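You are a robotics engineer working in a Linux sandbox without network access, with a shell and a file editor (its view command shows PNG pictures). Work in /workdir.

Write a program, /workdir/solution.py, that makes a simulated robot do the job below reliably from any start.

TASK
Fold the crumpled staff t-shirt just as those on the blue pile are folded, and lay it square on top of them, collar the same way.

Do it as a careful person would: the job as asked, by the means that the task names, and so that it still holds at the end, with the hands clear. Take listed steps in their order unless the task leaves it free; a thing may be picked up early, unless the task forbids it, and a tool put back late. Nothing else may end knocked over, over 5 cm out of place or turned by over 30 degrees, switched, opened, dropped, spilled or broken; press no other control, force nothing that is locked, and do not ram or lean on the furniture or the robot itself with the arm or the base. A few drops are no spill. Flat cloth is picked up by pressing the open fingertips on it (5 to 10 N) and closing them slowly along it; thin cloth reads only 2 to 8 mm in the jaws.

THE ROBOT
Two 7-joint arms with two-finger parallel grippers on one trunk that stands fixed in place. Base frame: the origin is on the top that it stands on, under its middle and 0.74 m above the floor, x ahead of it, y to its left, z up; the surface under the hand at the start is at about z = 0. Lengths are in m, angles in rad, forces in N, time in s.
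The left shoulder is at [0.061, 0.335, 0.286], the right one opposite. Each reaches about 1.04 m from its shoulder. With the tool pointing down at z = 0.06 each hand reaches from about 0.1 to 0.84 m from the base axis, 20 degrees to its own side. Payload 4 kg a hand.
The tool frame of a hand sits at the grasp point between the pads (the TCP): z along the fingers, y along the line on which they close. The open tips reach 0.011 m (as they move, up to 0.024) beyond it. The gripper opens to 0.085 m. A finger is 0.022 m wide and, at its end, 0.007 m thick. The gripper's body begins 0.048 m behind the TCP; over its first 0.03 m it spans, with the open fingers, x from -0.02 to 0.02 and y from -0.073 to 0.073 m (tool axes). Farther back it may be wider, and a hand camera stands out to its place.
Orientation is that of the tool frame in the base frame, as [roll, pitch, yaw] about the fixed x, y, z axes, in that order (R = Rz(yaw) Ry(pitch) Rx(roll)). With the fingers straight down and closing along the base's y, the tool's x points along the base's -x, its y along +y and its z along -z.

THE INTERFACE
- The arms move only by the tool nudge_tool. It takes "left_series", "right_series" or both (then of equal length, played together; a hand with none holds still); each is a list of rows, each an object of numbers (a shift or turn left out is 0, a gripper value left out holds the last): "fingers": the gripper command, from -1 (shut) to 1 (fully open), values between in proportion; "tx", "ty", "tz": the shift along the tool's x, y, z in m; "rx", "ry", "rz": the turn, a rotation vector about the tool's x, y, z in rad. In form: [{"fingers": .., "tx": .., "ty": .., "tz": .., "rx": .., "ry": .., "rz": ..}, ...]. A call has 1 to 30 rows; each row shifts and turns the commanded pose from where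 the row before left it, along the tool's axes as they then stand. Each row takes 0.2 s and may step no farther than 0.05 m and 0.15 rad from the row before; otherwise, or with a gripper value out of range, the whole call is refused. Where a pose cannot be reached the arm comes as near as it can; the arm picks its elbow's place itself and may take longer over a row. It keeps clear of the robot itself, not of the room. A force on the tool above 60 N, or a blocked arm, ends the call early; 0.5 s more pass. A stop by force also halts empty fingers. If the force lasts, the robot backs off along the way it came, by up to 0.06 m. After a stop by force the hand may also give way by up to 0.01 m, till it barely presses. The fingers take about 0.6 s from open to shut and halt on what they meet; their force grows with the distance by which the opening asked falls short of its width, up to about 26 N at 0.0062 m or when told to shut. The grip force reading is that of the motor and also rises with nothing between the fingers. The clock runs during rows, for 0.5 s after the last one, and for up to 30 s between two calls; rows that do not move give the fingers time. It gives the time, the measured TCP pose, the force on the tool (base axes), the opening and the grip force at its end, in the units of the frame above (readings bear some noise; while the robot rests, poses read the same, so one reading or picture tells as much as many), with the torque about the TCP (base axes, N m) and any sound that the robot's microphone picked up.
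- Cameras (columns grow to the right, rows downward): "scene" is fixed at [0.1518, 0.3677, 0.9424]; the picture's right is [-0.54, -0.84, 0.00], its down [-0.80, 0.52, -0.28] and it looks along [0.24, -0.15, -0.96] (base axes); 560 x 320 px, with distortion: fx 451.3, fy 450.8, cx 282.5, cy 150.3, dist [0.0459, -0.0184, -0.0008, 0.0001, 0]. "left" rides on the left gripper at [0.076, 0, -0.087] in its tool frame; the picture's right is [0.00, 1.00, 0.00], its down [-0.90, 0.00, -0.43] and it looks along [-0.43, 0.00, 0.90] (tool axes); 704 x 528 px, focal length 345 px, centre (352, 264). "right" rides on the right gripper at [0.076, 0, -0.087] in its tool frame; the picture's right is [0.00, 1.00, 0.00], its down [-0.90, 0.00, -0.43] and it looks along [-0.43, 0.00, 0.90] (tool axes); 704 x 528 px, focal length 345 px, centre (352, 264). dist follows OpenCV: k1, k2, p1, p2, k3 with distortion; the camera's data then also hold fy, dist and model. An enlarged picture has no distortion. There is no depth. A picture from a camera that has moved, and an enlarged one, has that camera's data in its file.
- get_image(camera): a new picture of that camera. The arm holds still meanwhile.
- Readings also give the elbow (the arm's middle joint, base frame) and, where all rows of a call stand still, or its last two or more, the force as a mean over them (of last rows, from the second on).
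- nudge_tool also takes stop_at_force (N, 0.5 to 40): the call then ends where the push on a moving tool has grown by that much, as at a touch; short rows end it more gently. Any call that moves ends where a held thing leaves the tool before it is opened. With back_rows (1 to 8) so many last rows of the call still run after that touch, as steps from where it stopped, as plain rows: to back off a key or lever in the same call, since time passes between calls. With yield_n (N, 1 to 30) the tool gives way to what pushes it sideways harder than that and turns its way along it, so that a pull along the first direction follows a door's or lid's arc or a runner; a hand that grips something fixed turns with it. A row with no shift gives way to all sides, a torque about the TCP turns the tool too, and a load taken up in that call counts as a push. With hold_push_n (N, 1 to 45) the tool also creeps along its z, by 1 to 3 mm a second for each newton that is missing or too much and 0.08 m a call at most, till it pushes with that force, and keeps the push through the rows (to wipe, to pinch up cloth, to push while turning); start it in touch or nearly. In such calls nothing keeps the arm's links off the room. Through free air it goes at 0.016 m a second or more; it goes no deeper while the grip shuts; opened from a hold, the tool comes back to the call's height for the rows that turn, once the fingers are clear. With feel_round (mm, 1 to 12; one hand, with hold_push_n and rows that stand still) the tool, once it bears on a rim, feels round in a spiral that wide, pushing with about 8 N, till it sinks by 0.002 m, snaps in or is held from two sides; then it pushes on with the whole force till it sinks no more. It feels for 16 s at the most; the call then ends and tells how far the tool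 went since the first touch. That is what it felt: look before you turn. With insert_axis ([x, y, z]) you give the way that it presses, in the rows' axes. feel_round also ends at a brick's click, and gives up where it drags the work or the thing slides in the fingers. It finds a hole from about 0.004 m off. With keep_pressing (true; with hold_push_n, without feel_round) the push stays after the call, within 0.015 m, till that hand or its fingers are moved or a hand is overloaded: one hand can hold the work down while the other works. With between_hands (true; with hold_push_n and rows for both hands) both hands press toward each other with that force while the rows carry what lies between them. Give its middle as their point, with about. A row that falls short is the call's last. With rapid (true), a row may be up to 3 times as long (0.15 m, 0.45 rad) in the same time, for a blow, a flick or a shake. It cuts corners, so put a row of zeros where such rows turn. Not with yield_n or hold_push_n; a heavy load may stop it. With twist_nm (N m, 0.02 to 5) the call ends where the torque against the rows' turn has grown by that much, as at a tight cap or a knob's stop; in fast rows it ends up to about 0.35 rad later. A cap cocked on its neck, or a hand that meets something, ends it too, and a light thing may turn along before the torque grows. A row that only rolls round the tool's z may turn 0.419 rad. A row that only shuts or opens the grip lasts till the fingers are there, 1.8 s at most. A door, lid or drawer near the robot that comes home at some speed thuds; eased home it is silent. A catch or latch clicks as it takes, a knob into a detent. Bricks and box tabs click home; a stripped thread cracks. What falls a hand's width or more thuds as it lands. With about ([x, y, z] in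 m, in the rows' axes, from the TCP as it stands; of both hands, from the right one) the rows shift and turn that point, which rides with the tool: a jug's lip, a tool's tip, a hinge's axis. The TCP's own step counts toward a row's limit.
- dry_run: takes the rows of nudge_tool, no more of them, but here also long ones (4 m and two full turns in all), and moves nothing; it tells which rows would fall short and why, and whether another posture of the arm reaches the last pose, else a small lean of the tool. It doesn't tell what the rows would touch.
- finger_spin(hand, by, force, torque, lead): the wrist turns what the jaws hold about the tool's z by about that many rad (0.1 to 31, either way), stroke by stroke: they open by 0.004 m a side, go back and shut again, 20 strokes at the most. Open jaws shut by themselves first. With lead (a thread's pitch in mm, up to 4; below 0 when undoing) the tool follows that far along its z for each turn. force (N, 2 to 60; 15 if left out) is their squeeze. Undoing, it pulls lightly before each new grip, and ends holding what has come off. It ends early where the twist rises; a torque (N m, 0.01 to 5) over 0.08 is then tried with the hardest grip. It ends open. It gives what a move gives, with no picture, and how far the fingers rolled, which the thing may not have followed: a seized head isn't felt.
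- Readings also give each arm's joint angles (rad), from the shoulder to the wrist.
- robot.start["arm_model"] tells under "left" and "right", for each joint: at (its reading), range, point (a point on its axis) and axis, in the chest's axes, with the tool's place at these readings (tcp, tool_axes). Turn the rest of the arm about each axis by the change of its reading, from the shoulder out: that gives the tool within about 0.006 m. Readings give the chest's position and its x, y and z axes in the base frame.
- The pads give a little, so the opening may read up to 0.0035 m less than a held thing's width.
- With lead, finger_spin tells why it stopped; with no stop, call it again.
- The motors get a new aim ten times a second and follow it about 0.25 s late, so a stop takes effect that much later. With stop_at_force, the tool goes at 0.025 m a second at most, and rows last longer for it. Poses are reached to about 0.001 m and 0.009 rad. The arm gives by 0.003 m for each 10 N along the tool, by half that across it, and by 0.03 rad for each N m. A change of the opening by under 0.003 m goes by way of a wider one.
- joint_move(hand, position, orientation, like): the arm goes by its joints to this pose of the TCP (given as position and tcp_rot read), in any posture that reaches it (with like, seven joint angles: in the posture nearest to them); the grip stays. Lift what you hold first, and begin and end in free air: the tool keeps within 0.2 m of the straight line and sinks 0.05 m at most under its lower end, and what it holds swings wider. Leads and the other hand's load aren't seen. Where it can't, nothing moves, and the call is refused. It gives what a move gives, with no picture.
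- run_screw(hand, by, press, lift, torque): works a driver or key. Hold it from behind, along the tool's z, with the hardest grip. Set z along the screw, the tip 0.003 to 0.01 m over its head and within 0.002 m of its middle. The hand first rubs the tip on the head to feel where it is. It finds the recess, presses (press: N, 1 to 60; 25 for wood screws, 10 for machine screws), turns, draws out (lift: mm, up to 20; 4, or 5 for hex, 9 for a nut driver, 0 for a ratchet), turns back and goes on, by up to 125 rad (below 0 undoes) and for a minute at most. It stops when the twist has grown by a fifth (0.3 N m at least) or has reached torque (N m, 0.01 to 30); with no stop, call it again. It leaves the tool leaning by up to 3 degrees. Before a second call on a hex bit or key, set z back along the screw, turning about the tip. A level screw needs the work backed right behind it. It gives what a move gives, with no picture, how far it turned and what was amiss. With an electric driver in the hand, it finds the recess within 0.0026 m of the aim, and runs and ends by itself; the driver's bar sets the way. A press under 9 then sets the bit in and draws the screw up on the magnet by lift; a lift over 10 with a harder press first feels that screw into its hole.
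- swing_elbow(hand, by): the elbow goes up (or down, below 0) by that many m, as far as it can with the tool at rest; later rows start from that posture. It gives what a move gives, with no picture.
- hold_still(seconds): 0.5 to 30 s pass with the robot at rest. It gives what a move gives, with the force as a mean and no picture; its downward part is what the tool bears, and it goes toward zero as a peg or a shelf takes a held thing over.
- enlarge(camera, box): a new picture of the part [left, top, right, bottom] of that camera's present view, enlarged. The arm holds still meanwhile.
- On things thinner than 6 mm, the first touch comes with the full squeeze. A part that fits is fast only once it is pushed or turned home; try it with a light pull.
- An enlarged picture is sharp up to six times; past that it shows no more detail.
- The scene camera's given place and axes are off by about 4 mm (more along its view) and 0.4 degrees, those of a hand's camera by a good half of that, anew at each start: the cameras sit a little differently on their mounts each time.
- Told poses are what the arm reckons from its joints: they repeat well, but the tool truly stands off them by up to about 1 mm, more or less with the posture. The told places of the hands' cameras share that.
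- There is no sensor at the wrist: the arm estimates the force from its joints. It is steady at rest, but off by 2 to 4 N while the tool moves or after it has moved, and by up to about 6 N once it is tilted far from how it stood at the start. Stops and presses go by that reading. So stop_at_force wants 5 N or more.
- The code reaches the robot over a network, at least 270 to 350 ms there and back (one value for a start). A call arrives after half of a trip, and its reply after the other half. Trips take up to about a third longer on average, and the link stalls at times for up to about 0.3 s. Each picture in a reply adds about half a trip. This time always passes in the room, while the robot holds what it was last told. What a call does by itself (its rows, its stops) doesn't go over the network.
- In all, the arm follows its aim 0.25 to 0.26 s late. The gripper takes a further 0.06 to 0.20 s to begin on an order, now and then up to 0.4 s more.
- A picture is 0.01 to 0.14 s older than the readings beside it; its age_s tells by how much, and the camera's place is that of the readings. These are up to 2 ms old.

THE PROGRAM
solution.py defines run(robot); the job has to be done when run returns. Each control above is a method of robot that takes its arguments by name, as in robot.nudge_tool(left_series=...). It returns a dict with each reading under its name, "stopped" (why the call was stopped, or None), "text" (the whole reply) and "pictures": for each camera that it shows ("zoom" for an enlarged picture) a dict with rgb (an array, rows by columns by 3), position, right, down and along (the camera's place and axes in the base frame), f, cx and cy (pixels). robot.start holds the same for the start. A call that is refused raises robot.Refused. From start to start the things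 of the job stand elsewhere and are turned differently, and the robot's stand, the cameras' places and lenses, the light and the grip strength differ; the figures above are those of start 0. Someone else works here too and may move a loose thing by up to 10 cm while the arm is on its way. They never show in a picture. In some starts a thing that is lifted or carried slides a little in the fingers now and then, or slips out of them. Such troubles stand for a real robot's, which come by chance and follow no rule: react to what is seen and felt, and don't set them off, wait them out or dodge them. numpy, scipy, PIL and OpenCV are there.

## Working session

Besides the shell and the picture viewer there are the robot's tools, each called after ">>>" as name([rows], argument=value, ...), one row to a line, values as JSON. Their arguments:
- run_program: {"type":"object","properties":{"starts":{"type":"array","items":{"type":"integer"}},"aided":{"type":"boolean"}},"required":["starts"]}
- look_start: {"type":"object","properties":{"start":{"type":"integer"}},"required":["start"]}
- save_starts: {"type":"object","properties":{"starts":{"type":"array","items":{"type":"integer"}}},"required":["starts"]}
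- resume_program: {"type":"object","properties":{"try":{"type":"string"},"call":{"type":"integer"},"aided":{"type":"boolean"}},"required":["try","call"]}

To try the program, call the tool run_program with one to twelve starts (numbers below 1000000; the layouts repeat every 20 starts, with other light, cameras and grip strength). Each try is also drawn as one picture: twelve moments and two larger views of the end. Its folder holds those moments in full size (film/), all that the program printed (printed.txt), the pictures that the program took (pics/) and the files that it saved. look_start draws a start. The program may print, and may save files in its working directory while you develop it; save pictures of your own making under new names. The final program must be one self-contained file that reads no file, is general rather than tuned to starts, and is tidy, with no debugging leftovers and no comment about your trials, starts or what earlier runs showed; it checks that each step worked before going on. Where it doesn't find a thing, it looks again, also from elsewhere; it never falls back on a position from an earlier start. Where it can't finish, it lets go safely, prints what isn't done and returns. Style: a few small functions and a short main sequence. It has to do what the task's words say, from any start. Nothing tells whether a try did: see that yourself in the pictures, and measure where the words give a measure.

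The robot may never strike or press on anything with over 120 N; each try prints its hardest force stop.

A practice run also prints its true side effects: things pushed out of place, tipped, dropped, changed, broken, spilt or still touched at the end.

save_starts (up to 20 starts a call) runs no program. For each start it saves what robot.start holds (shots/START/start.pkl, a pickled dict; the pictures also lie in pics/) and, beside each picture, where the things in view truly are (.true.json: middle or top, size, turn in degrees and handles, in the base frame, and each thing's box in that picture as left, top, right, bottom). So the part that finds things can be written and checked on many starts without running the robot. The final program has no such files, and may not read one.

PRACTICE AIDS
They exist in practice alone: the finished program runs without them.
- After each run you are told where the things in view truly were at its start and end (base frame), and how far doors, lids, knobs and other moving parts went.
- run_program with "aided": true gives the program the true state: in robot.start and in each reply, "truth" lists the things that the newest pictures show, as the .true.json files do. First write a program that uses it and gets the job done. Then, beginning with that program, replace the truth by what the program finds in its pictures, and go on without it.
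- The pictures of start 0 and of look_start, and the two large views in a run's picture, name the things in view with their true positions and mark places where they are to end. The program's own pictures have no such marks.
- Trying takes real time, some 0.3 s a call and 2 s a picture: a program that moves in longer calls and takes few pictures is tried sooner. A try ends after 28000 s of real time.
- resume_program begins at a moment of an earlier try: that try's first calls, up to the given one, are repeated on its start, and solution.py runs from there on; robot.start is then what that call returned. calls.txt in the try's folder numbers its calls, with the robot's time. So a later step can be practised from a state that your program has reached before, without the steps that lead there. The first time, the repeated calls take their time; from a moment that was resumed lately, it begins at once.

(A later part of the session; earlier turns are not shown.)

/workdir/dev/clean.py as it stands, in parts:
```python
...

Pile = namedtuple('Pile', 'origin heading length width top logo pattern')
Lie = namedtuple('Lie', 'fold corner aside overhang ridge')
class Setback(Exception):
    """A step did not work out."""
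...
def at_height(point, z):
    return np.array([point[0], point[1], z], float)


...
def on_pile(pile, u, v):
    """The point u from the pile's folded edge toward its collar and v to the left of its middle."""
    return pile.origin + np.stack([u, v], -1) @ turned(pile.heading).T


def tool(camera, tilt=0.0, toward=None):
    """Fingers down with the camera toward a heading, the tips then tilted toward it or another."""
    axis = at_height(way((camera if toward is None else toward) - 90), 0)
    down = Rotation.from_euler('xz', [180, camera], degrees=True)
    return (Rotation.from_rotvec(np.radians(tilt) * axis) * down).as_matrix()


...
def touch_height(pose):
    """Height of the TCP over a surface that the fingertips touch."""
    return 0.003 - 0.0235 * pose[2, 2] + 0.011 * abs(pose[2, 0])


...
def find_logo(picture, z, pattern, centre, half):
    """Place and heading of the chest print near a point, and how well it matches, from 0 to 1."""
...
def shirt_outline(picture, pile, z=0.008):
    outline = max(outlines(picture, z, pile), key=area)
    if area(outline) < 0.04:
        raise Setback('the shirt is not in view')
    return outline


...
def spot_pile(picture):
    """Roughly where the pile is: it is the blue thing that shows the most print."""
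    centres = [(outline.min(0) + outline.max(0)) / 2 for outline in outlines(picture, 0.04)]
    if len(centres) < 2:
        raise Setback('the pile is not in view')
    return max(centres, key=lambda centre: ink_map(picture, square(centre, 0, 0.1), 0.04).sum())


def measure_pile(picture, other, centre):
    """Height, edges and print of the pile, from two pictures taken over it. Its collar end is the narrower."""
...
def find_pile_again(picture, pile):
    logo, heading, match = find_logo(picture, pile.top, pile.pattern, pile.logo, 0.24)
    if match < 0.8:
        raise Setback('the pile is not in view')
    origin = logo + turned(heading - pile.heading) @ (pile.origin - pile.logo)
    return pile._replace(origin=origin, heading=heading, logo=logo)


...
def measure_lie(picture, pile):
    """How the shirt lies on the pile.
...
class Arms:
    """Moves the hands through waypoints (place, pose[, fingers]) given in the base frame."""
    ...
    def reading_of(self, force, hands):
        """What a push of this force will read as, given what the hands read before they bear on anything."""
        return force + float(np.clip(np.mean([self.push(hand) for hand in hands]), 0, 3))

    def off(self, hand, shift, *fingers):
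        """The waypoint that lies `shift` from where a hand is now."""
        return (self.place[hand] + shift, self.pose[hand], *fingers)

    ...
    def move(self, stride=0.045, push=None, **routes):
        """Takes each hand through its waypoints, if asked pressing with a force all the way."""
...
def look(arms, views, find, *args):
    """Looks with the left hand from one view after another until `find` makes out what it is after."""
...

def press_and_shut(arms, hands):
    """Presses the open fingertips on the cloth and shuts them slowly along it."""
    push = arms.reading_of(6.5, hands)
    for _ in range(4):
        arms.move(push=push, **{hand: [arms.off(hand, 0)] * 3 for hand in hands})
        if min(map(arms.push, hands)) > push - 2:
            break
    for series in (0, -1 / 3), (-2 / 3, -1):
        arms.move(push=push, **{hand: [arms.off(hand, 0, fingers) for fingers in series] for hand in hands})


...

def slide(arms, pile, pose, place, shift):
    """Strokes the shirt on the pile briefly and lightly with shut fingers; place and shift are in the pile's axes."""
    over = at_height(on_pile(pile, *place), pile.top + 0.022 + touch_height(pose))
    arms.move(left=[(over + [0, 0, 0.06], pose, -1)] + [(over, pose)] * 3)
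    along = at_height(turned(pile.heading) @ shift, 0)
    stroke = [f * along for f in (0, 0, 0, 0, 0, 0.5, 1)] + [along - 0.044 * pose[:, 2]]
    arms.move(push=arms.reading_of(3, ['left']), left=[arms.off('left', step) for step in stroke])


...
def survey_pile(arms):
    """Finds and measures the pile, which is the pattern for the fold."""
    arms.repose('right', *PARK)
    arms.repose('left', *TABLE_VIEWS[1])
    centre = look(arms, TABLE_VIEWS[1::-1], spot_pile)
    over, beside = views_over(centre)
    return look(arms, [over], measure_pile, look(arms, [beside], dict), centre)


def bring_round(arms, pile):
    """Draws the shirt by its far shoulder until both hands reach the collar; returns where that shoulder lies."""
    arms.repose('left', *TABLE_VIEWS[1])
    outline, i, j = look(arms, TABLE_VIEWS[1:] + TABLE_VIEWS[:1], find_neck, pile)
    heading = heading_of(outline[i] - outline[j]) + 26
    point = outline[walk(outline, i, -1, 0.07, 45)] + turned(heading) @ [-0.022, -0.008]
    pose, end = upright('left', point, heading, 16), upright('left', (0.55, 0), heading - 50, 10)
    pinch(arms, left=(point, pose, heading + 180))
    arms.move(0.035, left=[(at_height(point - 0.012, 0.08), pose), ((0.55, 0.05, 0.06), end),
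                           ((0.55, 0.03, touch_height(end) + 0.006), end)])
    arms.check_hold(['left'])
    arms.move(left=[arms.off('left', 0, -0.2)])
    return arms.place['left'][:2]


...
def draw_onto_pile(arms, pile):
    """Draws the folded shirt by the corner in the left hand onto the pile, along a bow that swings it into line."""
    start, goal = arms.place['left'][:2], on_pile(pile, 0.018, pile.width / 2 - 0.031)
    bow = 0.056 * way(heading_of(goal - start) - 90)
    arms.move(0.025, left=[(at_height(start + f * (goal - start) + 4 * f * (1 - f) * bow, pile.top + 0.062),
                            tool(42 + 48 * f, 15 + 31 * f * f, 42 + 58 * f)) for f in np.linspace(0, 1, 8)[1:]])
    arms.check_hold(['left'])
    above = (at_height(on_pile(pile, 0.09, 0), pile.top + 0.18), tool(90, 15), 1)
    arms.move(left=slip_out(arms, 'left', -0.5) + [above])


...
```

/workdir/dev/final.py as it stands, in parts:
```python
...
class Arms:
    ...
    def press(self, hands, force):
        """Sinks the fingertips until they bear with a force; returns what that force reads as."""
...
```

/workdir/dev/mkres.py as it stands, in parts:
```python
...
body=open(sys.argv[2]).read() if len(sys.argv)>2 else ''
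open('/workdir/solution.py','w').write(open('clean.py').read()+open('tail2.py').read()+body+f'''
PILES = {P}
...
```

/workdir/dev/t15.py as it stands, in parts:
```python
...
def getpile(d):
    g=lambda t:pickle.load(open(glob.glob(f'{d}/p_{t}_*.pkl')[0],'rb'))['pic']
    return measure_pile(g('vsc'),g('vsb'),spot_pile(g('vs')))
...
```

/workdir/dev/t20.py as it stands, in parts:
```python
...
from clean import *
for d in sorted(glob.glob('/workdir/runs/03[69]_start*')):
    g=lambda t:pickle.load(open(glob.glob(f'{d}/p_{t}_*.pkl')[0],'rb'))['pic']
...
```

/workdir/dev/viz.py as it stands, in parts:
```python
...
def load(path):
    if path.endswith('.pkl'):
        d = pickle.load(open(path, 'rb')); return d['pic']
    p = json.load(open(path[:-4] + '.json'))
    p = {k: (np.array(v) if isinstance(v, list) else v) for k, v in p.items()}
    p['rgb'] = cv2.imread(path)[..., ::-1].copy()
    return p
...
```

```bash
cd /workdir/dev; d=$(ls -d ../runs/* | tail -1); echo $d; grep -E '^(top|SETB|  \[slide)' $d/log.txt | cut -c1-110; python3 t4.py $(basename $d | cut -c1-3) 'v4,v4b,v4c,v4d,v4*' all 0.0012 1
```

```text
../runs/040_start123
top [ 0.021  -0.1327 -0.0069  0.0137  4.7691] over
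  [slide/square_up] real 1143 t 222.7 | l [0.0843, 0.6975, 0.0753] F [0.1, 0.2, 1.5] o 0.0 q [-0.9, 0.5, 0.5, 
  [slide/square_up] real 1175 t 225.0 | l [0.0705, 0.6887, 0.1122] F [1.2, 0.5, 0.2] o 0.0 q [-0.9, 0.4, 0.6, 
top [ 0.014  -0.1304 -0.0058  0.0083  5.1445] over
  [slide/square_up] real 1200 t 231.2 | l [0.0779, 0.6985, 0.0742] F [2.3, -0.5, 1.8] o 0.0 q [-0.9, 0.5, 0.5,
  [slide/square_up] real 1235 t 233.6 | l [0.0707, 0.6912, 0.1108] F [0.0, -0.1, -1.2] o 0.0 q [-0.9, 0.4, 0.6
top [ 0.011  -0.1311 -0.0066  0.0085  5.049 ] over
  [slide/square_up] real 1255 t 239.7 | l [0.0731, 0.698, 0.0751] F [0.5, -1.4, 1.5] o 0.0 q [-0.9, 0.5, 0.6, 
  [slide/square_up] real 1284 t 242.1 | l [0.0685, 0.6894, 0.1107] F [0.2, 0.6, 0.2] o 0.0 q [-0.8, 0.4, 0.7, 
top [ 0.01   -0.1314 -0.0064  0.0076  4.3603] over
  [slide/square_up] real 1303 t 248.2 | l [0.0739, 0.6956, 0.0752] F [1.3, 0.1, 1.1] o 0.0 q [-0.9, 0.5, 0.6, 
  [slide/square_up] real 1330 t 250.6 | l [0.0693, 0.6883, 0.1137] F [1.1, -0.6, -0.9] o 0.0 q [-0.8, 0.4, 0.7
top [ 0.0039 -0.1303 -0.0069  0.0084  4.2153] over
  [slide/square_up] real 1348 t 256.7 | l [0.0678, 0.6974, 0.0754] F [0.2, 0.7, 0.9] o 0.0 q [-0.9, 0.5, 0.6, 
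  [slide/square_up] real 1371 t 259.1 | l [0.0618, 0.6902, 0.1106] F [0.7, -0.1, -0.5] o 0.0 q [-0.8, 0.4, 0.7
top [ 0.0041 -0.131  -0.0069  0.0079  3.1341] over
```

View /workdir/dev/o.png

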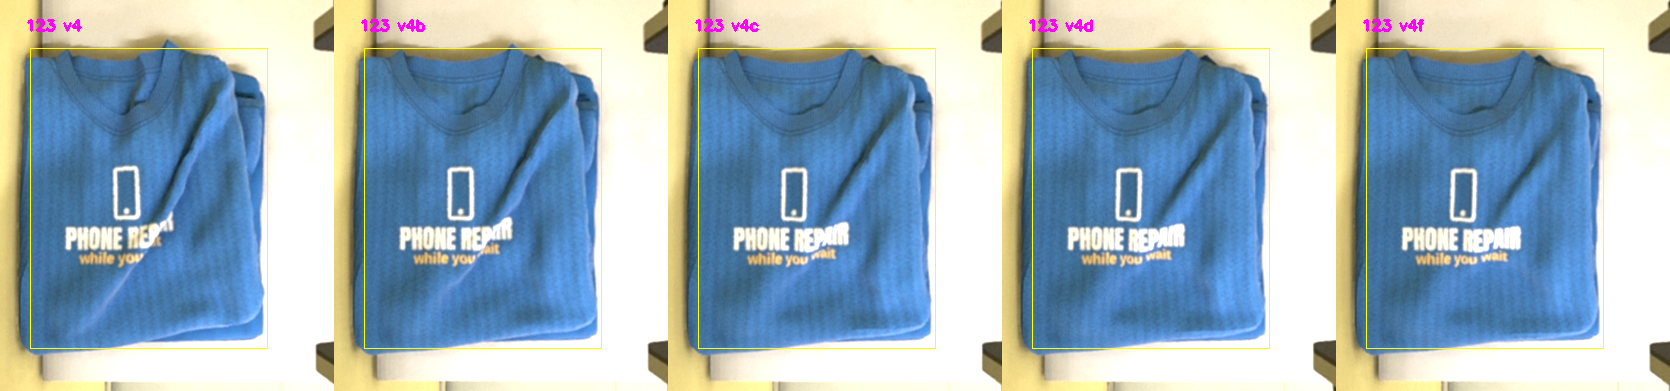

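```bash
cd /workdir/dev; cp clean.py old/clean_039.py; python3 - <<'E'
s=open('clean.py').read()
s=s.replace("Pile = namedtuple('Pile', 'origin heading length width top logo pattern')",
"Pile = namedtuple('Pile', 'origin heading length width top logo pattern felt', defaults=[None])")
s=s.replace('''def press_and_shut(arms, hands):
    """Presses the open fingertips on the cloth and shuts them slowly along it."""
    push = arms.reading_of(6.5, hands)
    for _ in range(4):
        arms.move(push=push, **{hand: [arms.off(hand, 0)] * 3 for hand in hands})
        if min(map(arms.push, hands)) > push - 2:
            break
    for series in (0, -1 / 3), (-2 / 3, -1):
        arms.move(push=push, **{hand: [arms.off(hand, 0, fingers) for fingers in series] for hand in hands})
''','''def press(arms, hands):
    """Presses the fingertips on what lies under them; returns the push that this reads as."""
    push = arms.reading_of(6.5, hands)
    for _ in range(4):
        arms.move(push=push, **{hand: [arms.off(hand, 0)] * 3 for hand in hands})
        if min(map(arms.push, hands)) > push - 2:
            break
    return push


def press_and_shut(arms, hands):
    """Presses the open fingertips on the cloth and shuts them slowly along it."""
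    push = press(arms, hands)
    for series in (0, -1 / 3), (-2 / 3, -1):
        arms.move(push=push, **{hand: [arms.off(hand, 0, fingers) for fingers in series] for hand in hands})
''')
s=s.replace('''def bring_round(arms, pile):''','''def feel_pile(arms, pile):
    """Feels for the height of the pile, which pictures give only roughly."""
    pose = tool(90, 15, 135)
    over = at_height(on_pile(pile, 0.065, 0.04 - pile.width / 2), pile.top + 0.018 + touch_height(pose))
    arms.move(left=[(over + [0, 0, 0.06], pose, -1), (over, pose)])
    press(arms, ['left'])
    felt = arms.place['left'][2] - touch_height(pose)
    arms.move(left=[(over + [0, 0, 0.15], tool(90, 12))])
    return pile._replace(felt=felt)


def bring_round(arms, pile):''')
open('clean.py','w').write(s)
E
cat clean.py tail2.py > ../solution.py; cat >> ../solution.py <<'E'

def run(robot):
    arms = Arms(robot)
    pile = survey_pile(arms)
    for _ in range(2):
        pile = feel_pile(arms, pile); print(round(pile.top, 4), round(pile.felt, 4))
E
```

```text
(no output)
```

>>> run_program(starts=[123,127,126,122,117,105], aided=true)

```text
start 123: the program ran to its end; ended at 44 s after 20 calls; force stops 0; side effects: none; picture: runs/041_start123/film.png
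truly, at the start (base frame, m): crumpled staff t-shirt middle [0.255, 0.477, 0.021], its own corners (two of the hem, then the upper outer ends) [[0.152, 0.579, 0.002], [0.134, 0.447, 0.001], [0.146, 0.594, 0.025], [0.343, 0.48, 0.027]], the middle of its top edge [0.467, 0.563, 0.002], 26% lying open; folded staff t-shirt middle [0.195, 0.802, 0.029], turned -89.0 degrees; folded staff t-shirt middle [0.201, 0.794, 0.009], turned -91.0 degrees
truly, at the end (base frame, m): crumpled staff t-shirt middle [0.255, 0.477, 0.021], its own corners (two of the hem, then the upper outer ends) [[0.152, 0.579, 0.002], [0.134, 0.447, 0.001], [0.146, 0.594, 0.025], [0.343, 0.48, 0.027]], the middle of its top edge [0.467, 0.563, 0.002], 26% lying open; folded staff t-shirt middle [0.195, 0.802, 0.029], turned -89.0 degrees; folded staff t-shirt middle [0.201, 0.794, 0.009], turned -91.0 degrees
0.0363 0.0366
0.0363 0.0363

start 127: the program ran to its end; ended at 42 s after 17 calls; force stops 0; side effects: none; picture: runs/041_start127/film.png
truly, at the start (base frame, m): crumpled staff t-shirt middle [0.231, 0.472, 0.021], its own corners (two of the hem, then the upper outer ends) [[0.129, 0.575, 0.002], [0.11, 0.443, 0.001], [0.123, 0.589, 0.025], [0.319, 0.473, 0.027]], the middle of its top edge [0.444, 0.554, 0.002], 27% lying open
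truly, at the end (base frame, m): crumpled staff t-shirt middle [0.231, 0.472, 0.021], its own corners (two of the hem, then the upper outer ends) [[0.129, 0.575, 0.002], [0.11, 0.443, 0.001], [0.123, 0.589, 0.025], [0.319, 0.473, 0.027]], the middle of its top edge [0.444, 0.554, 0.002], 27% lying open; folded staff t-shirt middle [0.195, 0.802, 0.029], turned -89.0 degrees; folded staff t-shirt middle [0.201, 0.794, 0.009], turned -91.0 degrees
0.0249 0.0346
0.0249 0.0342

start 126: the program ran to its end; ended at 46 s after 20 calls; force stops 0; side effects: none; picture: runs/041_start126/film.png
truly, at the start (base frame, m): crumpled staff t-shirt middle [0.237, 0.468, 0.021], its own corners (two of the hem, then the upper outer ends) [[0.136, 0.572, 0.002], [0.116, 0.44, 0.001], [0.13, 0.587, 0.025], [0.325, 0.469, 0.027]], the middle of its top edge [0.451, 0.549, 0.002], 27% lying open; folded staff t-shirt middle [0.195, 0.802, 0.029], turned -89.0 degrees; folded staff t-shirt middle [0.201, 0.794, 0.009], turned -91.0 degrees
truly, at the end (base frame, m): crumpled staff t-shirt middle [0.237, 0.468, 0.021], its own corners (two of the hem, then the upper outer ends) [[0.136, 0.572, 0.002], [0.116, 0.44, 0.001], [0.13, 0.587, 0.025], [0.325, 0.469, 0.027]], the middle of its top edge [0.451, 0.549, 0.002], 27% lying open; folded staff t-shirt middle [0.195, 0.802, 0.029], turned -89.0 degrees; folded staff t-shirt middle [0.201, 0.794, 0.009], turned -91.0 degrees
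0.0337 0.0341
0.0337 0.0346

start 122: the program ran to its end; ended at 41 s after 17 calls; force stops 0; side effects: none; picture: runs/041_start122/film.png
truly, at the start (base frame, m): crumpled staff t-shirt middle [0.242, 0.455, 0.021], its own corners (two of the hem, then the upper outer ends) [[0.15, 0.566, 0.002], [0.12, 0.436, 0.001], [0.145, 0.581, 0.025], [0.331, 0.449, 0.027]], the middle of its top edge [0.462, 0.52, 0.002], 27% lying open
truly, at the end (base frame, m): crumpled staff t-shirt middle [0.242, 0.455, 0.021], its own corners (two of the hem, then the upper outer ends) [[0.15, 0.566, 0.002], [0.12, 0.436, 0.001], [0.145, 0.581, 0.025], [0.331, 0.449, 0.027]], the middle of its top edge [0.462, 0.52, 0.002], 27% lying open; folded staff t-shirt middle [0.195, 0.802, 0.029], turned -89.0 degrees; folded staff t-shirt middle [0.201, 0.794, 0.009], turned -91.0 degrees
0.0274 0.0338
0.0274 0.0336

start 117: the program ran to its end; ended at 45 s after 20 calls; force stops 0; side effects: none; picture: runs/041_start117/film.png
truly, at the start (base frame, m): crumpled staff t-shirt middle [0.262, 0.469, 0.021], its own corners (two of the hem, then the upper outer ends) [[0.158, 0.569, 0.002], [0.142, 0.437, 0.001], [0.151, 0.584, 0.025], [0.35, 0.473, 0.027]], the middle of its top edge [0.473, 0.557, 0.002], 27% lying open
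truly, at the end (base frame, m): crumpled staff t-shirt middle [0.262, 0.469, 0.021], its own corners (two of the hem, then the upper outer ends) [[0.158, 0.569, 0.002], [0.142, 0.437, 0.001], [0.151, 0.584, 0.025], [0.35, 0.473, 0.027]], the middle of its top edge [0.473, 0.557, 0.002], 27% lying open; folded staff t-shirt middle [0.195, 0.802, 0.029], turned -89.0 degrees; folded staff t-shirt middle [0.201, 0.794, 0.009], turned -91.0 degrees
0.0354 0.0386
0.0354 0.039

start 105: the program ran to its end; ended at 40 s after 16 calls; force stops 0; side effects: none; picture: runs/041_start105/film.png
truly, at the start (base frame, m): crumpled staff t-shirt middle [0.285, 0.465, 0.021], its own corners (two of the hem, then the upper outer ends) [[0.192, 0.576, 0.002], [0.162, 0.446, 0.001], [0.187, 0.591, 0.025], [0.373, 0.459, 0.027]], the middle of its top edge [0.504, 0.529, 0.002], 27% lying open; folded staff t-shirt middle [0.195, 0.802, 0.029], turned -89.0 degrees; folded staff t-shirt middle [0.201, 0.794, 0.009], turned -91.0 degrees
truly, at the end (base frame, m): crumpled staff t-shirt middle [0.285, 0.465, 0.021], its own corners (two of the hem, then the upper outer ends) [[0.192, 0.576, 0.002], [0.162, 0.446, 0.001], [0.187, 0.591, 0.025], [0.373, 0.459, 0.027]], the middle of its top edge [0.504, 0.529, 0.002], 27% lying open; folded staff t-shirt middle [0.195, 0.802, 0.029], turned -89.0 degrees; folded staff t-shirt middle [0.201, 0.794, 0.009], turned -91.0 degrees
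0.0248 0.0347
0.0248 0.0348
```

```bash
cd /workdir/dev; for d in ../runs/041*; do echo $d; grep -E 'feel' $d/log.txt | cut -c1-110; done
```

```text
../runs/041_start105
  [feel_pile/<module>] real 32 t 28.2 | l [0.0867, 0.6896, 0.07] F [-0.5, -0.5, 0.9] o 0.0 q [-1.0, 0.5, 0.4, 
  [press/feel_pile] real 35 t 29.8 | l [0.0856, 0.6914, 0.0646] F [-2.0, -1.1, 2.8] o 0.0 q [-1.0, 0.5, 0.4, 2
  [press/feel_pile] real 38 t 31.2 | l [0.0852, 0.6915, 0.0624] F [-1.2, -2.7, 5.9] o 0.0 q [-1.0, 0.5, 0.4, 2
  [feel_pile/<module>] real 41 t 33.1 | l [0.0868, 0.6885, 0.2202] F [-2.3, -0.6, -1.7] o 0.0 q [-1.1, 0.1, 0.
  [feel_pile/<module>] real 43 t 34.8 | l [0.087, 0.6892, 0.0703] F [-1.3, -0.5, 0.5] o 0.0 q [-1.0, 0.5, 0.4,
  [press/feel_pile] real 46 t 36.3 | l [0.086, 0.6905, 0.0639] F [-1.2, -1.5, 2.9] o 0.0 q [-1.0, 0.5, 0.4, 2.
  [press/feel_pile] real 49 t 37.7 | l [0.0856, 0.6906, 0.0625] F [-1.8, -0.6, 5.9] o 0.0 q [-1.0, 0.5, 0.4, 2
  [feel_pile/<module>] real 53 t 39.5 | l [0.0861, 0.6899, 0.2196] F [0.2, 0.4, -0.7] o 0.0 q [-1.2, 0.1, 0.3,
../runs/041_start117
  [feel_pile/<module>] real 33 t 28.7 | l [0.0861, 0.6972, 0.0807] F [-0.7, 0.8, 1.7] o 0.0 q [-1.0, 0.5, 0.4,
  [press/feel_pile] real 36 t 30.1 | l [0.0845, 0.6974, 0.0769] F [0.1, 0.7, 2.9] o 0.0 q [-1.0, 0.5, 0.4, 2.3
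  [press/feel_pile] real 37 t 31.5 | l [0.085, 0.6986, 0.0736] F [-0.1, 1.9, 3.1] o 0.0 q [-1.0, 0.5, 0.4, 2.3
  [press/feel_pile] real 39 t 32.9 | l [0.0842, 0.6991, 0.0701] F [-0.1, 0.4, 2.6] o 0.0 q [-1.0, 0.5, 0.4, 2.
  [press/feel_pile] real 41 t 34.4 | l [0.0832, 0.6998, 0.0663] F [-1.0, 2.0, 3.2] o 0.0 q [-1.0, 0.5, 0.4, 2.
  [feel_pile/<module>] real 43 t 36.0 | l [0.0872, 0.6955, 0.2314] F [-1.0, 2.0, -0.1] o 0.0 q [-1.1, 0.1, 0.4
  [feel_pile/<module>] real 46 t 37.8 | l [0.0866, 0.6951, 0.0801] F [-0.2, 1.2, 1.0] o 0.0 q [-1.0, 0.5, 0.4,
  [press/feel_pile] real 47 t 39.2 | l [0.0864, 0.6954, 0.0772] F [-1.6, -0.1, 2.4] o 0.0 q [-1.0, 0.5, 0.4, 2
  [press/feel_pile] real 49 t 40.6 | l [0.0852, 0.6958, 0.0747] F [-1.0, -0.8, 2.7] o 0.0 q [-1.0, 0.5, 0.4, 2
  [press/feel_pile] real 51 t 42.0 | l [0.0853, 0.6962, 0.0712] F [-2.1, 1.2, 1.9] o 0.0 q [-1.0, 0.5, 0.4, 2.
  [press/feel_pile] real 53 t 43.5 | l [0.0841, 0.6971, 0.0667] F [-0.3, -0.1, 2.4] o 0.0 q [-1.0, 0.5, 0.4, 2
  [feel_pile/<module>] real 55 t 45.1 | l [0.0869, 0.6961, 0.2315] F [-0.1, 0.8, 1.8] o 0.0 q [-1.2, 0.1, 0.3,
../runs/041_start122
  [feel_pile/<module>] real 32 t 28.4 | l [0.0834, 0.6941, 0.0728] F [1.0, 0.6, -2.3] o 0.0 q [-1.0, 0.5, 0.4,
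  [press/feel_pile] real 34 t 29.8 | l [0.0813, 0.6956, 0.0647] F [1.1, 0.6, -1.1] o 0.0 q [-1.0, 0.5, 0.4, 2.
  [press/feel_pile] real 37 t 31.2 | l [0.0815, 0.6963, 0.0621] F [1.5, -1.7, 3.4] o 0.0 q [-1.0, 0.5, 0.4, 2.
  [press/feel_pile] real 40 t 32.6 | l [0.0813, 0.6966, 0.0615] F [1.3, -3.3, 5.1] o 0.0 q [-1.0, 0.5, 0.4, 2.
  [feel_pile/<module>] real 44 t 35.0 | l [0.0824, 0.6942, 0.2204] F [0.9, 0.9, -3.0] o 0.0 q [-1.1, 0.1, 0.4,
  [feel_pile/<module>] real 47 t 36.6 | l [0.0826, 0.6933, 0.0731] F [0.0, 1.1, -1.9] o 0.0 q [-1.0, 0.5, 0.4,
  [press/feel_pile] real 48 t 38.0 | l [0.0814, 0.6945, 0.065] F [-0.4, 1.0, -2.3] o 0.0 q [-1.0, 0.5, 0.4, 2.
  [press/feel_pile] real 51 t 39.5 | l [0.0806, 0.6963, 0.0613] F [-0.5, -2.3, 4.7] o 0.0 q [-1.0, 0.5, 0.4, 2
  [feel_pile/<module>] real 54 t 41.2 | l [0.0821, 0.694, 0.2207] F [0.8, 1.6, -1.5] o 0.0 q [-1.2, 0.1, 0.3, 
../runs/041_start123
  [feel_pile/<module>] real 33 t 28.2 | l [0.0824, 0.6935, 0.0816] F [0.2, 0.1, 0.6] o 0.0 q [-1.0, 0.5, 0.5, 
  [press/feel_pile] real 35 t 29.6 | l [0.0815, 0.6942, 0.0765] F [1.3, 1.7, 1.9] o 0.0 q [-1.0, 0.5, 0.5, 2.3
  [press/feel_pile] real 37 t 31.0 | l [0.0808, 0.6951, 0.0727] F [1.0, 0.8, 1.2] o 0.0 q [-1.0, 0.5, 0.4, 2.3
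  [press/feel_pile] real 38 t 32.4 | l [0.0797, 0.6957, 0.0692] F [1.2, 0.6, 0.6] o 0.0 q [-1.0, 0.5, 0.4, 2.3
  [press/feel_pile] real 40 t 33.8 | l [0.0794, 0.6963, 0.0643] F [0.7, 0.5, 1.0] o 0.0 q [-1.0, 0.5, 0.4, 2.3
  [feel_pile/<module>] real 44 t 35.4 | l [0.0833, 0.6928, 0.232] F [2.2, 0.1, -0.8] o 0.0 q [-1.1, 0.1, 0.4, 
  [feel_pile/<module>] real 46 t 37.0 | l [0.0838, 0.6915, 0.0822] F [0.7, -0.2, -0.1] o 0.0 q [-1.0, 0.5, 0.4
  [press/feel_pile] real 48 t 38.4 | l [0.0819, 0.6924, 0.0755] F [0.9, -1.2, 0.4] o 0.0 q [-1.0, 0.5, 0.4, 2.
  [press/feel_pile] real 49 t 39.8 | l [0.081, 0.693, 0.071] F [1.0, -2.0, 0.5] o 0.0 q [-1.0, 0.5, 0.4, 2.3, 
  [press/feel_pile] real 52 t 41.2 | l [0.0811, 0.6933, 0.0674] F [0.3, -1.8, 0.8] o 0.0 q [-1.0, 0.5, 0.4, 2.
  [press/feel_pile] real 54 t 42.6 | l [0.0798, 0.6953, 0.064] F [1.1, -2.0, 0.8] o 0.0 q [-1.0, 0.5, 0.4, 2.3
  [feel_pile/<module>] real 57 t 44.2 | l [0.0835, 0.6906, 0.231] F [1.2, -0.3, -1.2] o 0.0 q [-1.2, 0.1, 0.3,
../runs/041_start126
  [feel_pile/<module>] real 31 t 28.7 | l [0.0853, 0.6907, 0.0792] F [-0.1, -0.5, 0.6] o 0.0 q [-1.0, 0.5, 0.5
  [press/feel_pile] real 34 t 30.1 | l [0.0844, 0.6915, 0.0758] F [-0.5, 0.9, 1.4] o 0.0 q [-1.0, 0.5, 0.5, 2.
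  [press/feel_pile] real 35 t 31.5 | l [0.0838, 0.6922, 0.0693] F [0.0, 1.0, 0.4] o 0.0 q [-1.0, 0.5, 0.4, 2.3
  [press/feel_pile] real 37 t 32.9 | l [0.0825, 0.6938, 0.0635] F [-0.3, -0.8, 2.2] o 0.0 q [-1.0, 0.5, 0.4, 2
  [press/feel_pile] real 41 t 34.4 | l [0.0823, 0.6939, 0.0618] F [0.1, -3.0, 5.7] o 0.0 q [-1.0, 0.5, 0.4, 2.
  [feel_pile/<module>] real 45 t 36.7 | l [0.0847, 0.6878, 0.2276] F [0.5, 0.2, -0.2] o 0.0 q [-1.1, 0.1, 0.4,
  [feel_pile/<module>] real 47 t 38.3 | l [0.0863, 0.69, 0.0801] F [0.3, -0.4, 0.4] o 0.0 q [-1.0, 0.5, 0.4, 2
  [press/feel_pile] real 49 t 39.8 | l [0.0849, 0.6906, 0.073] F [-0.5, -0.3, 1.0] o 0.0 q [-1.0, 0.5, 0.4, 2.
  [press/feel_pile] real 51 t 41.3 | l [0.0842, 0.6916, 0.0673] F [0.2, 1.6, 0.8] o 0.0 q [-1.0, 0.5, 0.4, 2.3
  [press/feel_pile] real 54 t 42.7 | l [0.0835, 0.6927, 0.0629] F [1.2, 0.7, 4.2] o 0.0 q [-1.0, 0.5, 0.4, 2.3
  [press/feel_pile] real 57 t 44.1 | l [0.0835, 0.6929, 0.0623] F [-0.3, -0.9, 6.3] o 0.0 q [-1.0, 0.5, 0.4, 2
  [feel_pile/<module>] real 60 t 45.9 | l [0.0857, 0.6893, 0.2283] F [0.6, 0.5, 2.2] o 0.0 q [-1.2, 0.1, 0.3, 
../runs/041_start127
  [feel_pile/<module>] real 34 t 29.1 | l [0.0808, 0.6886, 0.0705] F [-1.1, 0.5, 0.5] o 0.0 q [-1.0, 0.5, 0.4,
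  [press/feel_pile] real 37 t 30.5 | l [0.0794, 0.6899, 0.0644] F [-0.1, -0.2, 2.2] o 0.0 q [-1.0, 0.5, 0.4, 2
  [press/feel_pile] real 40 t 32.0 | l [0.0792, 0.6905, 0.0623] F [-1.4, -1.8, 5.1] o 0.0 q [-1.0, 0.5, 0.4, 2
  [feel_pile/<module>] real 43 t 33.8 | l [0.08, 0.6896, 0.219] F [-1.1, 0.4, -1.1] o 0.0 q [-1.2, 0.1, 0.4, 2
  [feel_pile/<module>] real 45 t 35.5 | l [0.081, 0.6897, 0.0709] F [-1.0, 0.1, 0.6] o 0.0 q [-1.0, 0.5, 0.4, 
  [press/feel_pile] real 48 t 36.9 | l [0.0801, 0.69, 0.0643] F [-1.7, -0.3, 0.8] o 0.0 q [-1.0, 0.5, 0.4, 2.3
  [press/feel_pile] real 52 t 38.4 | l [0.0798, 0.6912, 0.0622] F [0.1, -2.1, 4.3] o 0.0 q [-1.0, 0.5, 0.4, 2.
  [press/feel_pile] real 55 t 39.8 | l [0.0798, 0.6912, 0.0619] F [0.8, -2.5, 5.6] o 0.0 q [-1.0, 0.5, 0.4, 2.
  [feel_pile/<module>] real 59 t 42.3 | l [0.0786, 0.6901, 0.2185] F [-1.0, 0.0, 0.1] o 0.0 q [-1.3, 0.1, 0.3,
```

```bash
cd /workdir/dev; python3 - <<'E'
s=open('clean.py').read()
s=s.replace('''    push = arms.reading_of(6.5, hands)
    for _ in range(4):''','''    push = arms.reading_of(6.5, hands)
    for _ in range(8):''')
old=s[s.index('def feel_pile'):s.index('def bring_round')]
s=s.replace(old,'''def feel_pile(arms, pile):
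    """Feels for the height of the pile, which pictures give only roughly."""
    pose = tool(90, 15, 135)
    over = at_height(on_pile(pile, 0.065, 0.04 - pile.width / 2), pile.top + 0.013 + touch_height(pose))
    arms.move(left=[(over + [0, 0, 0.06], pose, -1), (over, pose)])
    press(arms, ['left'])
    felt = arms.place['left'][2] - touch_height(pose)
    arms.move(left=[(over + [0, 0, 0.2], tool(90, 12))])
    if abs(felt - pile.top) > 0.018:
        raise Setback('the pile is not felt where it is seen')
    return pile._replace(felt=felt)


''')
s=s.replace("    return look(arms, [over], measure_pile, look(arms, [beside], dict), centre)\n","    return feel_pile(arms, look(arms, [over], measure_pile, look(arms, [beside], dict), centre))\n")
s=s.replace("pile.top + 0.022 + touch_height(pose))","pile.felt + 0.013 + touch_height(pose))")
s=s.replace("* bow, pile.top + 0.062)","* bow, pile.felt + 0.059)")
# put feel_pile among the motions
f=s[s.index('def feel_pile'):s.index('def bring_round')]
s=s.replace(f,''); s=s.replace('def slide(arms',f+'def slide(arms')
open('clean.py','w').write(s)
E
diff old/clean_039.py clean.py; cat > t21.py <<'E'
import sys,pickle,glob,re,numpy as np
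from clean import *
import t15
rows=[]
for d in sorted(glob.glob('/workdir/runs/02[5-8]_start*')+glob.glob('/workdir/runs/03[69]_start*')):
    g=lambda t:pickle.load(open(glob.glob(f'{d}/p_{t}_*.pkl')[0],'rb'))['pic']
    try:
        pile=measure_pile(g('vsc'),g('vsb'),spot_pile(g('vs')))
        p3=g('v3'); x,y=shirt_outline(p3,pile,0.012).T; y0=y.min()
        near=[x[abs(y-y0-a)<.015].min() for a in (.08,.2,.362,.5,.6)]; far=[x[abs(y-y0-a)<.015].max() for a in (.08,.2,.362,.5,.6)]
        logo,h,m=find_logo(p3,0.012,pile.pattern,np.array([.44,.2]),.2)
        pile=find_pile_again(g('vp'),pile); lie=measure_lie(g('v4'),pile)
        print(d[-12:].ljust(13),'y0 %.3f'%y0,'near',np.round(np.array(near)*1000).astype(int),'w',np.round((np.array(far)-near)*1000).astype(int),'logo %.0f %.0f h %.1f m %.2f'%(1000*(logo[0]-(near[1]+far[1])/2),1000*(logo[1]-y0),h,m),'| lie',np.round(np.array(lie)*[1e3,1e3,1e3,1e3,1]).astype(int))
    except Exception as e: print(d[-12:],repr(e)[:50])
E
sed -i '/import t15/d' t21.py; python3 t21.py
```

```text
24c24
< Pile = namedtuple('Pile', 'origin heading length width top logo pattern')
---
> Pile = namedtuple('Pile', 'origin heading length width top logo pattern felt', defaults=[None])
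504,505c504,505
< def press_and_shut(arms, hands):
<     """Presses the open fingertips on the cloth and shuts them slowly along it."""
---
> def press(arms, hands):
>     """Presses the fingertips on what lies under them; returns the push that this reads as."""
507c507
<     for _ in range(4):
---
>     for _ in range(8):
510a511,516
>     return push
> 
> 
> def press_and_shut(arms, hands):
>     """Presses the open fingertips on the cloth and shuts them slowly along it."""
>     push = press(arms, hands)
550a557,569
> def feel_pile(arms, pile):
>     """Feels for the height of the pile, which pictures give only roughly."""
>     pose = tool(90, 15, 135)
>     over = at_height(on_pile(pile, 0.065, 0.04 - pile.width / 2), pile.top + 0.013 + touch_height(pose))
>     arms.move(left=[(over + [0, 0, 0.06], pose, -1), (over, pose)])
>     press(arms, ['left'])
>     felt = arms.place['left'][2] - touch_height(pose)
>     arms.move(left=[(over + [0, 0, 0.2], tool(90, 12))])
>     if abs(felt - pile.top) > 0.018:
>         raise Setback('the pile is not felt where it is seen')
>     return pile._replace(felt=felt)
> 
> 
553c572
<     over = at_height(on_pile(pile, *place), pile.top + 0.022 + touch_height(pose))
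---
>     over = at_height(on_pile(pile, *place), pile.felt + 0.013 + touch_height(pose))
580c599
<     return look(arms, [over], measure_pile, look(arms, [beside], dict), centre)
---
>     return feel_pile(arms, look(arms, [over], measure_pile, look(arms, [beside], dict), centre))
671c690
<     arms.move(0.025, left=[(at_height(start + f * (goal - start) + 4 * f * (1 - f) * bow, pile.top + 0.062),
---
>     arms.move(0.025, left=[(at_height(start + f * (goal - start) + 4 * f * (1 - f) * bow, pile.felt + 0.059),
/025_start67  y0 -0.025 near [313 333 336 330 324] w [280 265 269 272 272] logo 1 223 h -90.0 m 0.97 | lie [  13 -132   12   19    7]
/025_start68  y0 -0.017 near [319 321 324 324 320] w [273 266 260 248 257] logo -10 229 h -92.0 m 0.97 | lie [   9 -130    4   10    4]
/025_start69  y0 -0.004 near [313 322 327 327 322] w [273 266 266 269 272] logo -12 222 h -90.0 m 0.97 | lie [   4 -131   -3    9    3]
/025_start70  y0 -0.036 near [314 325 335 337 312] w [283 265 252 240 272] logo 9 228 h -96.5 m 0.97 | lie [   2 -132   11   19    8]
/025_start71  y0 -0.007 near [319 327 331 327 319] w [269 264 262 257 263] logo -13 223 h -90.0 m 0.95 | lie [ -13 -130   17   25    2]
/025_start72  y0 -0.007 near [319 319 321 317 314] w [264 269 269 269 267] logo -20 227 h -90.0 m 0.97 | lie [   4 -137   13   20    9]
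/025_start73  y0 -0.032 near [311 340 350 343 329] w [265 242 244 256 257] logo 3 226 h -95.0 m 0.95 | lie [  -1 -129    5   17   10]
/025_start74  y0 -0.020 near [309 319 325 325 329] w [269 267 263 261 245] logo -16 232 h -93.0 m 0.97 | lie [  14 -135    1   11    3]
/025_start75  y0 -0.021 near [315 336 346 337 330] w [258 247 240 241 236] logo 0 221 h -90.0 m 0.95 | lie [  -4 -131   10   22    6]
/025_start76  y0 -0.012 near [320 324 330 331 327] w [262 262 259 254 259] logo -7 226 h -92.0 m 0.97 | lie [  18 -129   -7   10    3]
/025_start77  y0 -0.012 near [312 322 324 323 322] w [275 266 268 262 262] logo -13 226 h -92.0 m 0.97 | lie [   2 -143   19   27    6]
/025_start78  y0 -0.023 near [313 313 315 310 305] w [260 262 266 265 254] logo -6 217 h -90.0 m 0.96 | lie [  14 -136   -3   23    2]
/026_start79  y0 -0.019 near [316 316 315 313 307] w [261 271 272 266 259] logo -27 233 h -87.5 m 0.95 | lie [  25 -142   -8   13    3]
/026_start81  y0 -0.025 near [305 310 318 322 328] w [261 273 268 258 251] logo -8 233 h -93.5 m 0.97 | lie [  20 -131   -9   23    6]
/026_start82  y0 -0.010 near [305 312 316 320 318] w [280 271 262 251 272] logo 0 226 h -94.5 m 0.98 | lie [  23 -132   -9   20    4]
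/026_start83  y0 -0.010 near [311 312 306 297 299] w [274 285 292 282 270] logo -46 236 h -84.0 m 0.93 | lie [  39 -163    8   30    5]
/026_start84  y0 -0.012 near [312 320 326 330 328] w [269 264 260 253 257] logo -8 230 h -92.5 m 0.97 | lie [  17 -130   -6   10    6]
/026_start85 IndexError('list index out of range')
/026_start86  y0 -0.008 near [306 312 315 317 317] w [279 276 279 272 274] logo -5 226 h -93.0 m 0.97 | lie [  16 -159   12   17    4]
/026_start87  y0 -0.017 near [309 320 329 334 337] w [256 260 255 239 240] logo -14 221 h -95.5 m 0.96 | lie [   4 -130    5   15    4]
/026_start88  y0 -0.014 near [311 318 322 320 316] w [275 269 263 263 275] logo -15 228 h -90.0 m 0.97 | lie [  16 -130   -7   18    4]
/026_start89  y0 -0.005 near [305 311 321 321 321] w [277 278 275 261 255] logo -6 229 h -94.5 m 0.97 | lie [  14 -148    5   19    2]
/026_start90  y0 -0.022 near [306 314 320 322 315] w [278 271 273 263 264] logo -12 228 h -95.0 m 0.97 | lie [  15 -144   13   17    7]
/026_start91  y0 -0.015 near [306 314 313 313 316] w [278 279 289 282 279] logo -16 231 h -90.0 m 0.96 | lie [  36 -156    0   29    4]
028_start101  y0 -0.009 near [316 323 328 327 325] w [270 262 266 259 254] logo -8 225 h -92.0 m 0.97 | lie [   6 -143   13   15    3]
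028_start102  y0 -0.001 near [310 317 324 324 322] w [265 268 268 259 260] logo -29 233 h -92.0 m 0.97 | lie [  22 -144   -3   19    3]
028_start103  y0 -0.023 near [312 316 316 315 313] w [270 278 278 272 260] logo -25 233 h -90.0 m 0.97 | lie [   4 -151   12   17    6]
028_start104  y0 0.002 near [313 321 324 326 324] w [261 261 269 271 255] logo -13 224 h -94.0 m 0.97 | lie [  25 -135   -3   11    3]
/028_start92  y0 -0.012 near [307 315 311 309 303] w [268 261 268 271 271] logo -5 222 h -90.0 m 0.96 | lie [  12 -131   -7   16    3]
/028_start93  y0 -0.023 near [314 316 312 309 306] w [259 265 279 263 252] logo -9 221 h -90.0 m 0.96 | lie [  16 -150   -5   16    2]
/028_start94  y0 0.001 near [303 307 318 320 321] w [271 278 271 272 266] logo -18 233 h -94.5 m 0.97 | lie [   3 -140    7   12    4]
/028_start95  y0 -0.018 near [313 319 318 317 314] w [278 271 275 266 253] logo -15 230 h -90.0 m 0.96 | lie [  14 -149    5   20    4]
/028_start96  y0 0.004 near [305 310 319 315 312] w [272 276 273 273 275] logo -18 224 h -92.0 m 0.96 | lie [   8 -157   11   15    2]
/028_start97  y0 -0.024 near [315 319 322 319 320] w [276 274 270 266 266] logo -18 234 h -92.0 m 0.97 | lie [   3 -143   14   16    3]
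/028_start98  y0 -0.004 near [310 314 322 324 322] w [273 275 272 259 256] logo -13 232 h -92.0 m 0.97 | lie [  18 -145    1   20    8]
/028_start99  y0 -0.008 near [303 311 320 319 319] w [279 274 273 264 251] logo -16 228 h -94.5 m 0.97 | lie [  29 -147   -1   20   10]
036_start105  y0 -0.009 near [312 318 319 320 314] w [281 272 277 270 274] logo -18 213 h -90.0 m 0.95 | lie [  17 -149   11   20    5]
036_start106  y0 -0.024 near [314 318 317 314 312] w [277 274 285 283 279] logo -11 230 h -90.0 m 0.97 | lie [  12 -157   11   15    3]
036_start107  y0 -0.020 near [314 318 320 322 323] w [268 272 267 254 242] logo -16 234 h -92.0 m 0.96 | lie [   5 -130   -7    6    4]
036_start108  y0 -0.019 near [314 325 329 329 320] w [278 267 270 268 276] logo -7 223 h -92.0 m 0.97 | lie [  29 -153    6   19    3]
036_start109  y0 -0.012 near [313 315 312 310 309] w [263 260 271 269 265] logo -7 228 h -92.0 m 0.97 | lie [   6 -134  -10   11    3]
036_start110  y0 -0.007 near [320 320 317 314 313] w [266 269 273 264 252] logo -16 221 h -87.5 m 0.96 | lie [   6 -145    3    9    2]
036_start111  y0 -0.010 near [315 319 320 318 317] w [262 262 270 261 253] logo -6 222 h -92.0 m 0.97 | lie [   4 -143   18   27    8]
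036_start112  y0 -0.007 near [305 311 317 321 319] w [275 278 282 272 275] logo -10 235 h -93.5 m 0.97 | lie [   3 -152    9   15    3]
036_start113  y0 -0.028 near [298 307 303 309 306] w [276 267 266 259 253] logo 4 230 h -87.0 m 0.97 | lie [  17 -131   -3   13    7]
036_start114  y0 -0.042 near [301 318 323 327 327] w [280 267 271 258 244] logo -11 220 h -95.0 m 0.97 | lie [  16 -135    0   15    7]
036_start115  y0 -0.012 near [317 317 321 320 318] w [264 274 271 265 268] logo -17 238 h -91.5 m 0.98 | lie [   8 -142   16   17    2]
036_start116 IndexError('list index out of range')
039_start117  y0 -0.023 near [316 318 322 321 319] w [264 264 265 267 264] logo -0 231 h -92.0 m 0.98 | lie [   0 -132    5   11    3]
039_start118  y0 -0.014 near [313 314 312 305 298] w [253 260 270 273 267] logo -10 222 h -90.0 m 0.96 | lie [  12 -144    3   15    2]
039_start119  y0 0.002 near [304 312 322 322 324] w [269 269 269 268 265] logo -10 226 h -95.0 m 0.96 | lie [  19 -150    4   23    1]
039_start121  y0 -0.005 near [312 311 315 318 317] w [257 267 279 279 273] logo -16 219 h -95.0 m 0.97 | lie [  13 -134   -6   16   10]
039_start122  y0 -0.005 near [313 317 321 324 326] w [269 272 279 267 258] logo -15 229 h -93.5 m 0.96 | lie [  24 -156   10   22    5]
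039_start123  y0 -0.012 near [304 308 311 315 312] w [273 269 261 247 274] logo 7 224 h -92.0 m 0.97 | lie [  21 -132   -6   15    5]
039_start124  y0 -0.013 near [318 324 327 327 325] w [254 251 259 259 248] logo 1 225 h -93.0 m 0.97 | lie [   3 -129   -4   12    4]
039_start125  y0 -0.007 near [302 309 312 313 315] w [280 268 267 266 259] logo -9 223 h -90.0 m 0.97 | lie [  22 -139   -9   27    4]
039_start126  y0 0.011 near [295 299 306 314 310] w [278 287 285 269 274] logo -16 235 h -93.0 m 0.97 | lie [  20 -160   11   18    7]
039_start127  y0 -0.031 near [312 317 321 317 310] w [252 254 256 266 286] logo 10 227 h -91.5 m 0.97 | lie [   4 -128   -2   16    8]
039_start128  y0 -0.010 near [314 317 320 320 320] w [250 257 259 256 249] logo -4 228 h -93.5 m 0.97 | lie [   6 -133   -9   11    4]
039_start129  y0 0.003 near [300 303 305 303 301] w [260 265 284 282 275] logo -22 239 h -87.0 m 0.96 | lie [  16 -177   37   45    5]
```

```bash
cd /workdir/dev; cat clean.py tail2.py > ../solution.py; python3 mock.py 92 | tail -3
```

```text
   WARN call 79 {'left cam wally': 0.009}
Not done: the shirt does not lie neatly folded on the pile (its edges are out of line).
sim time 182
```

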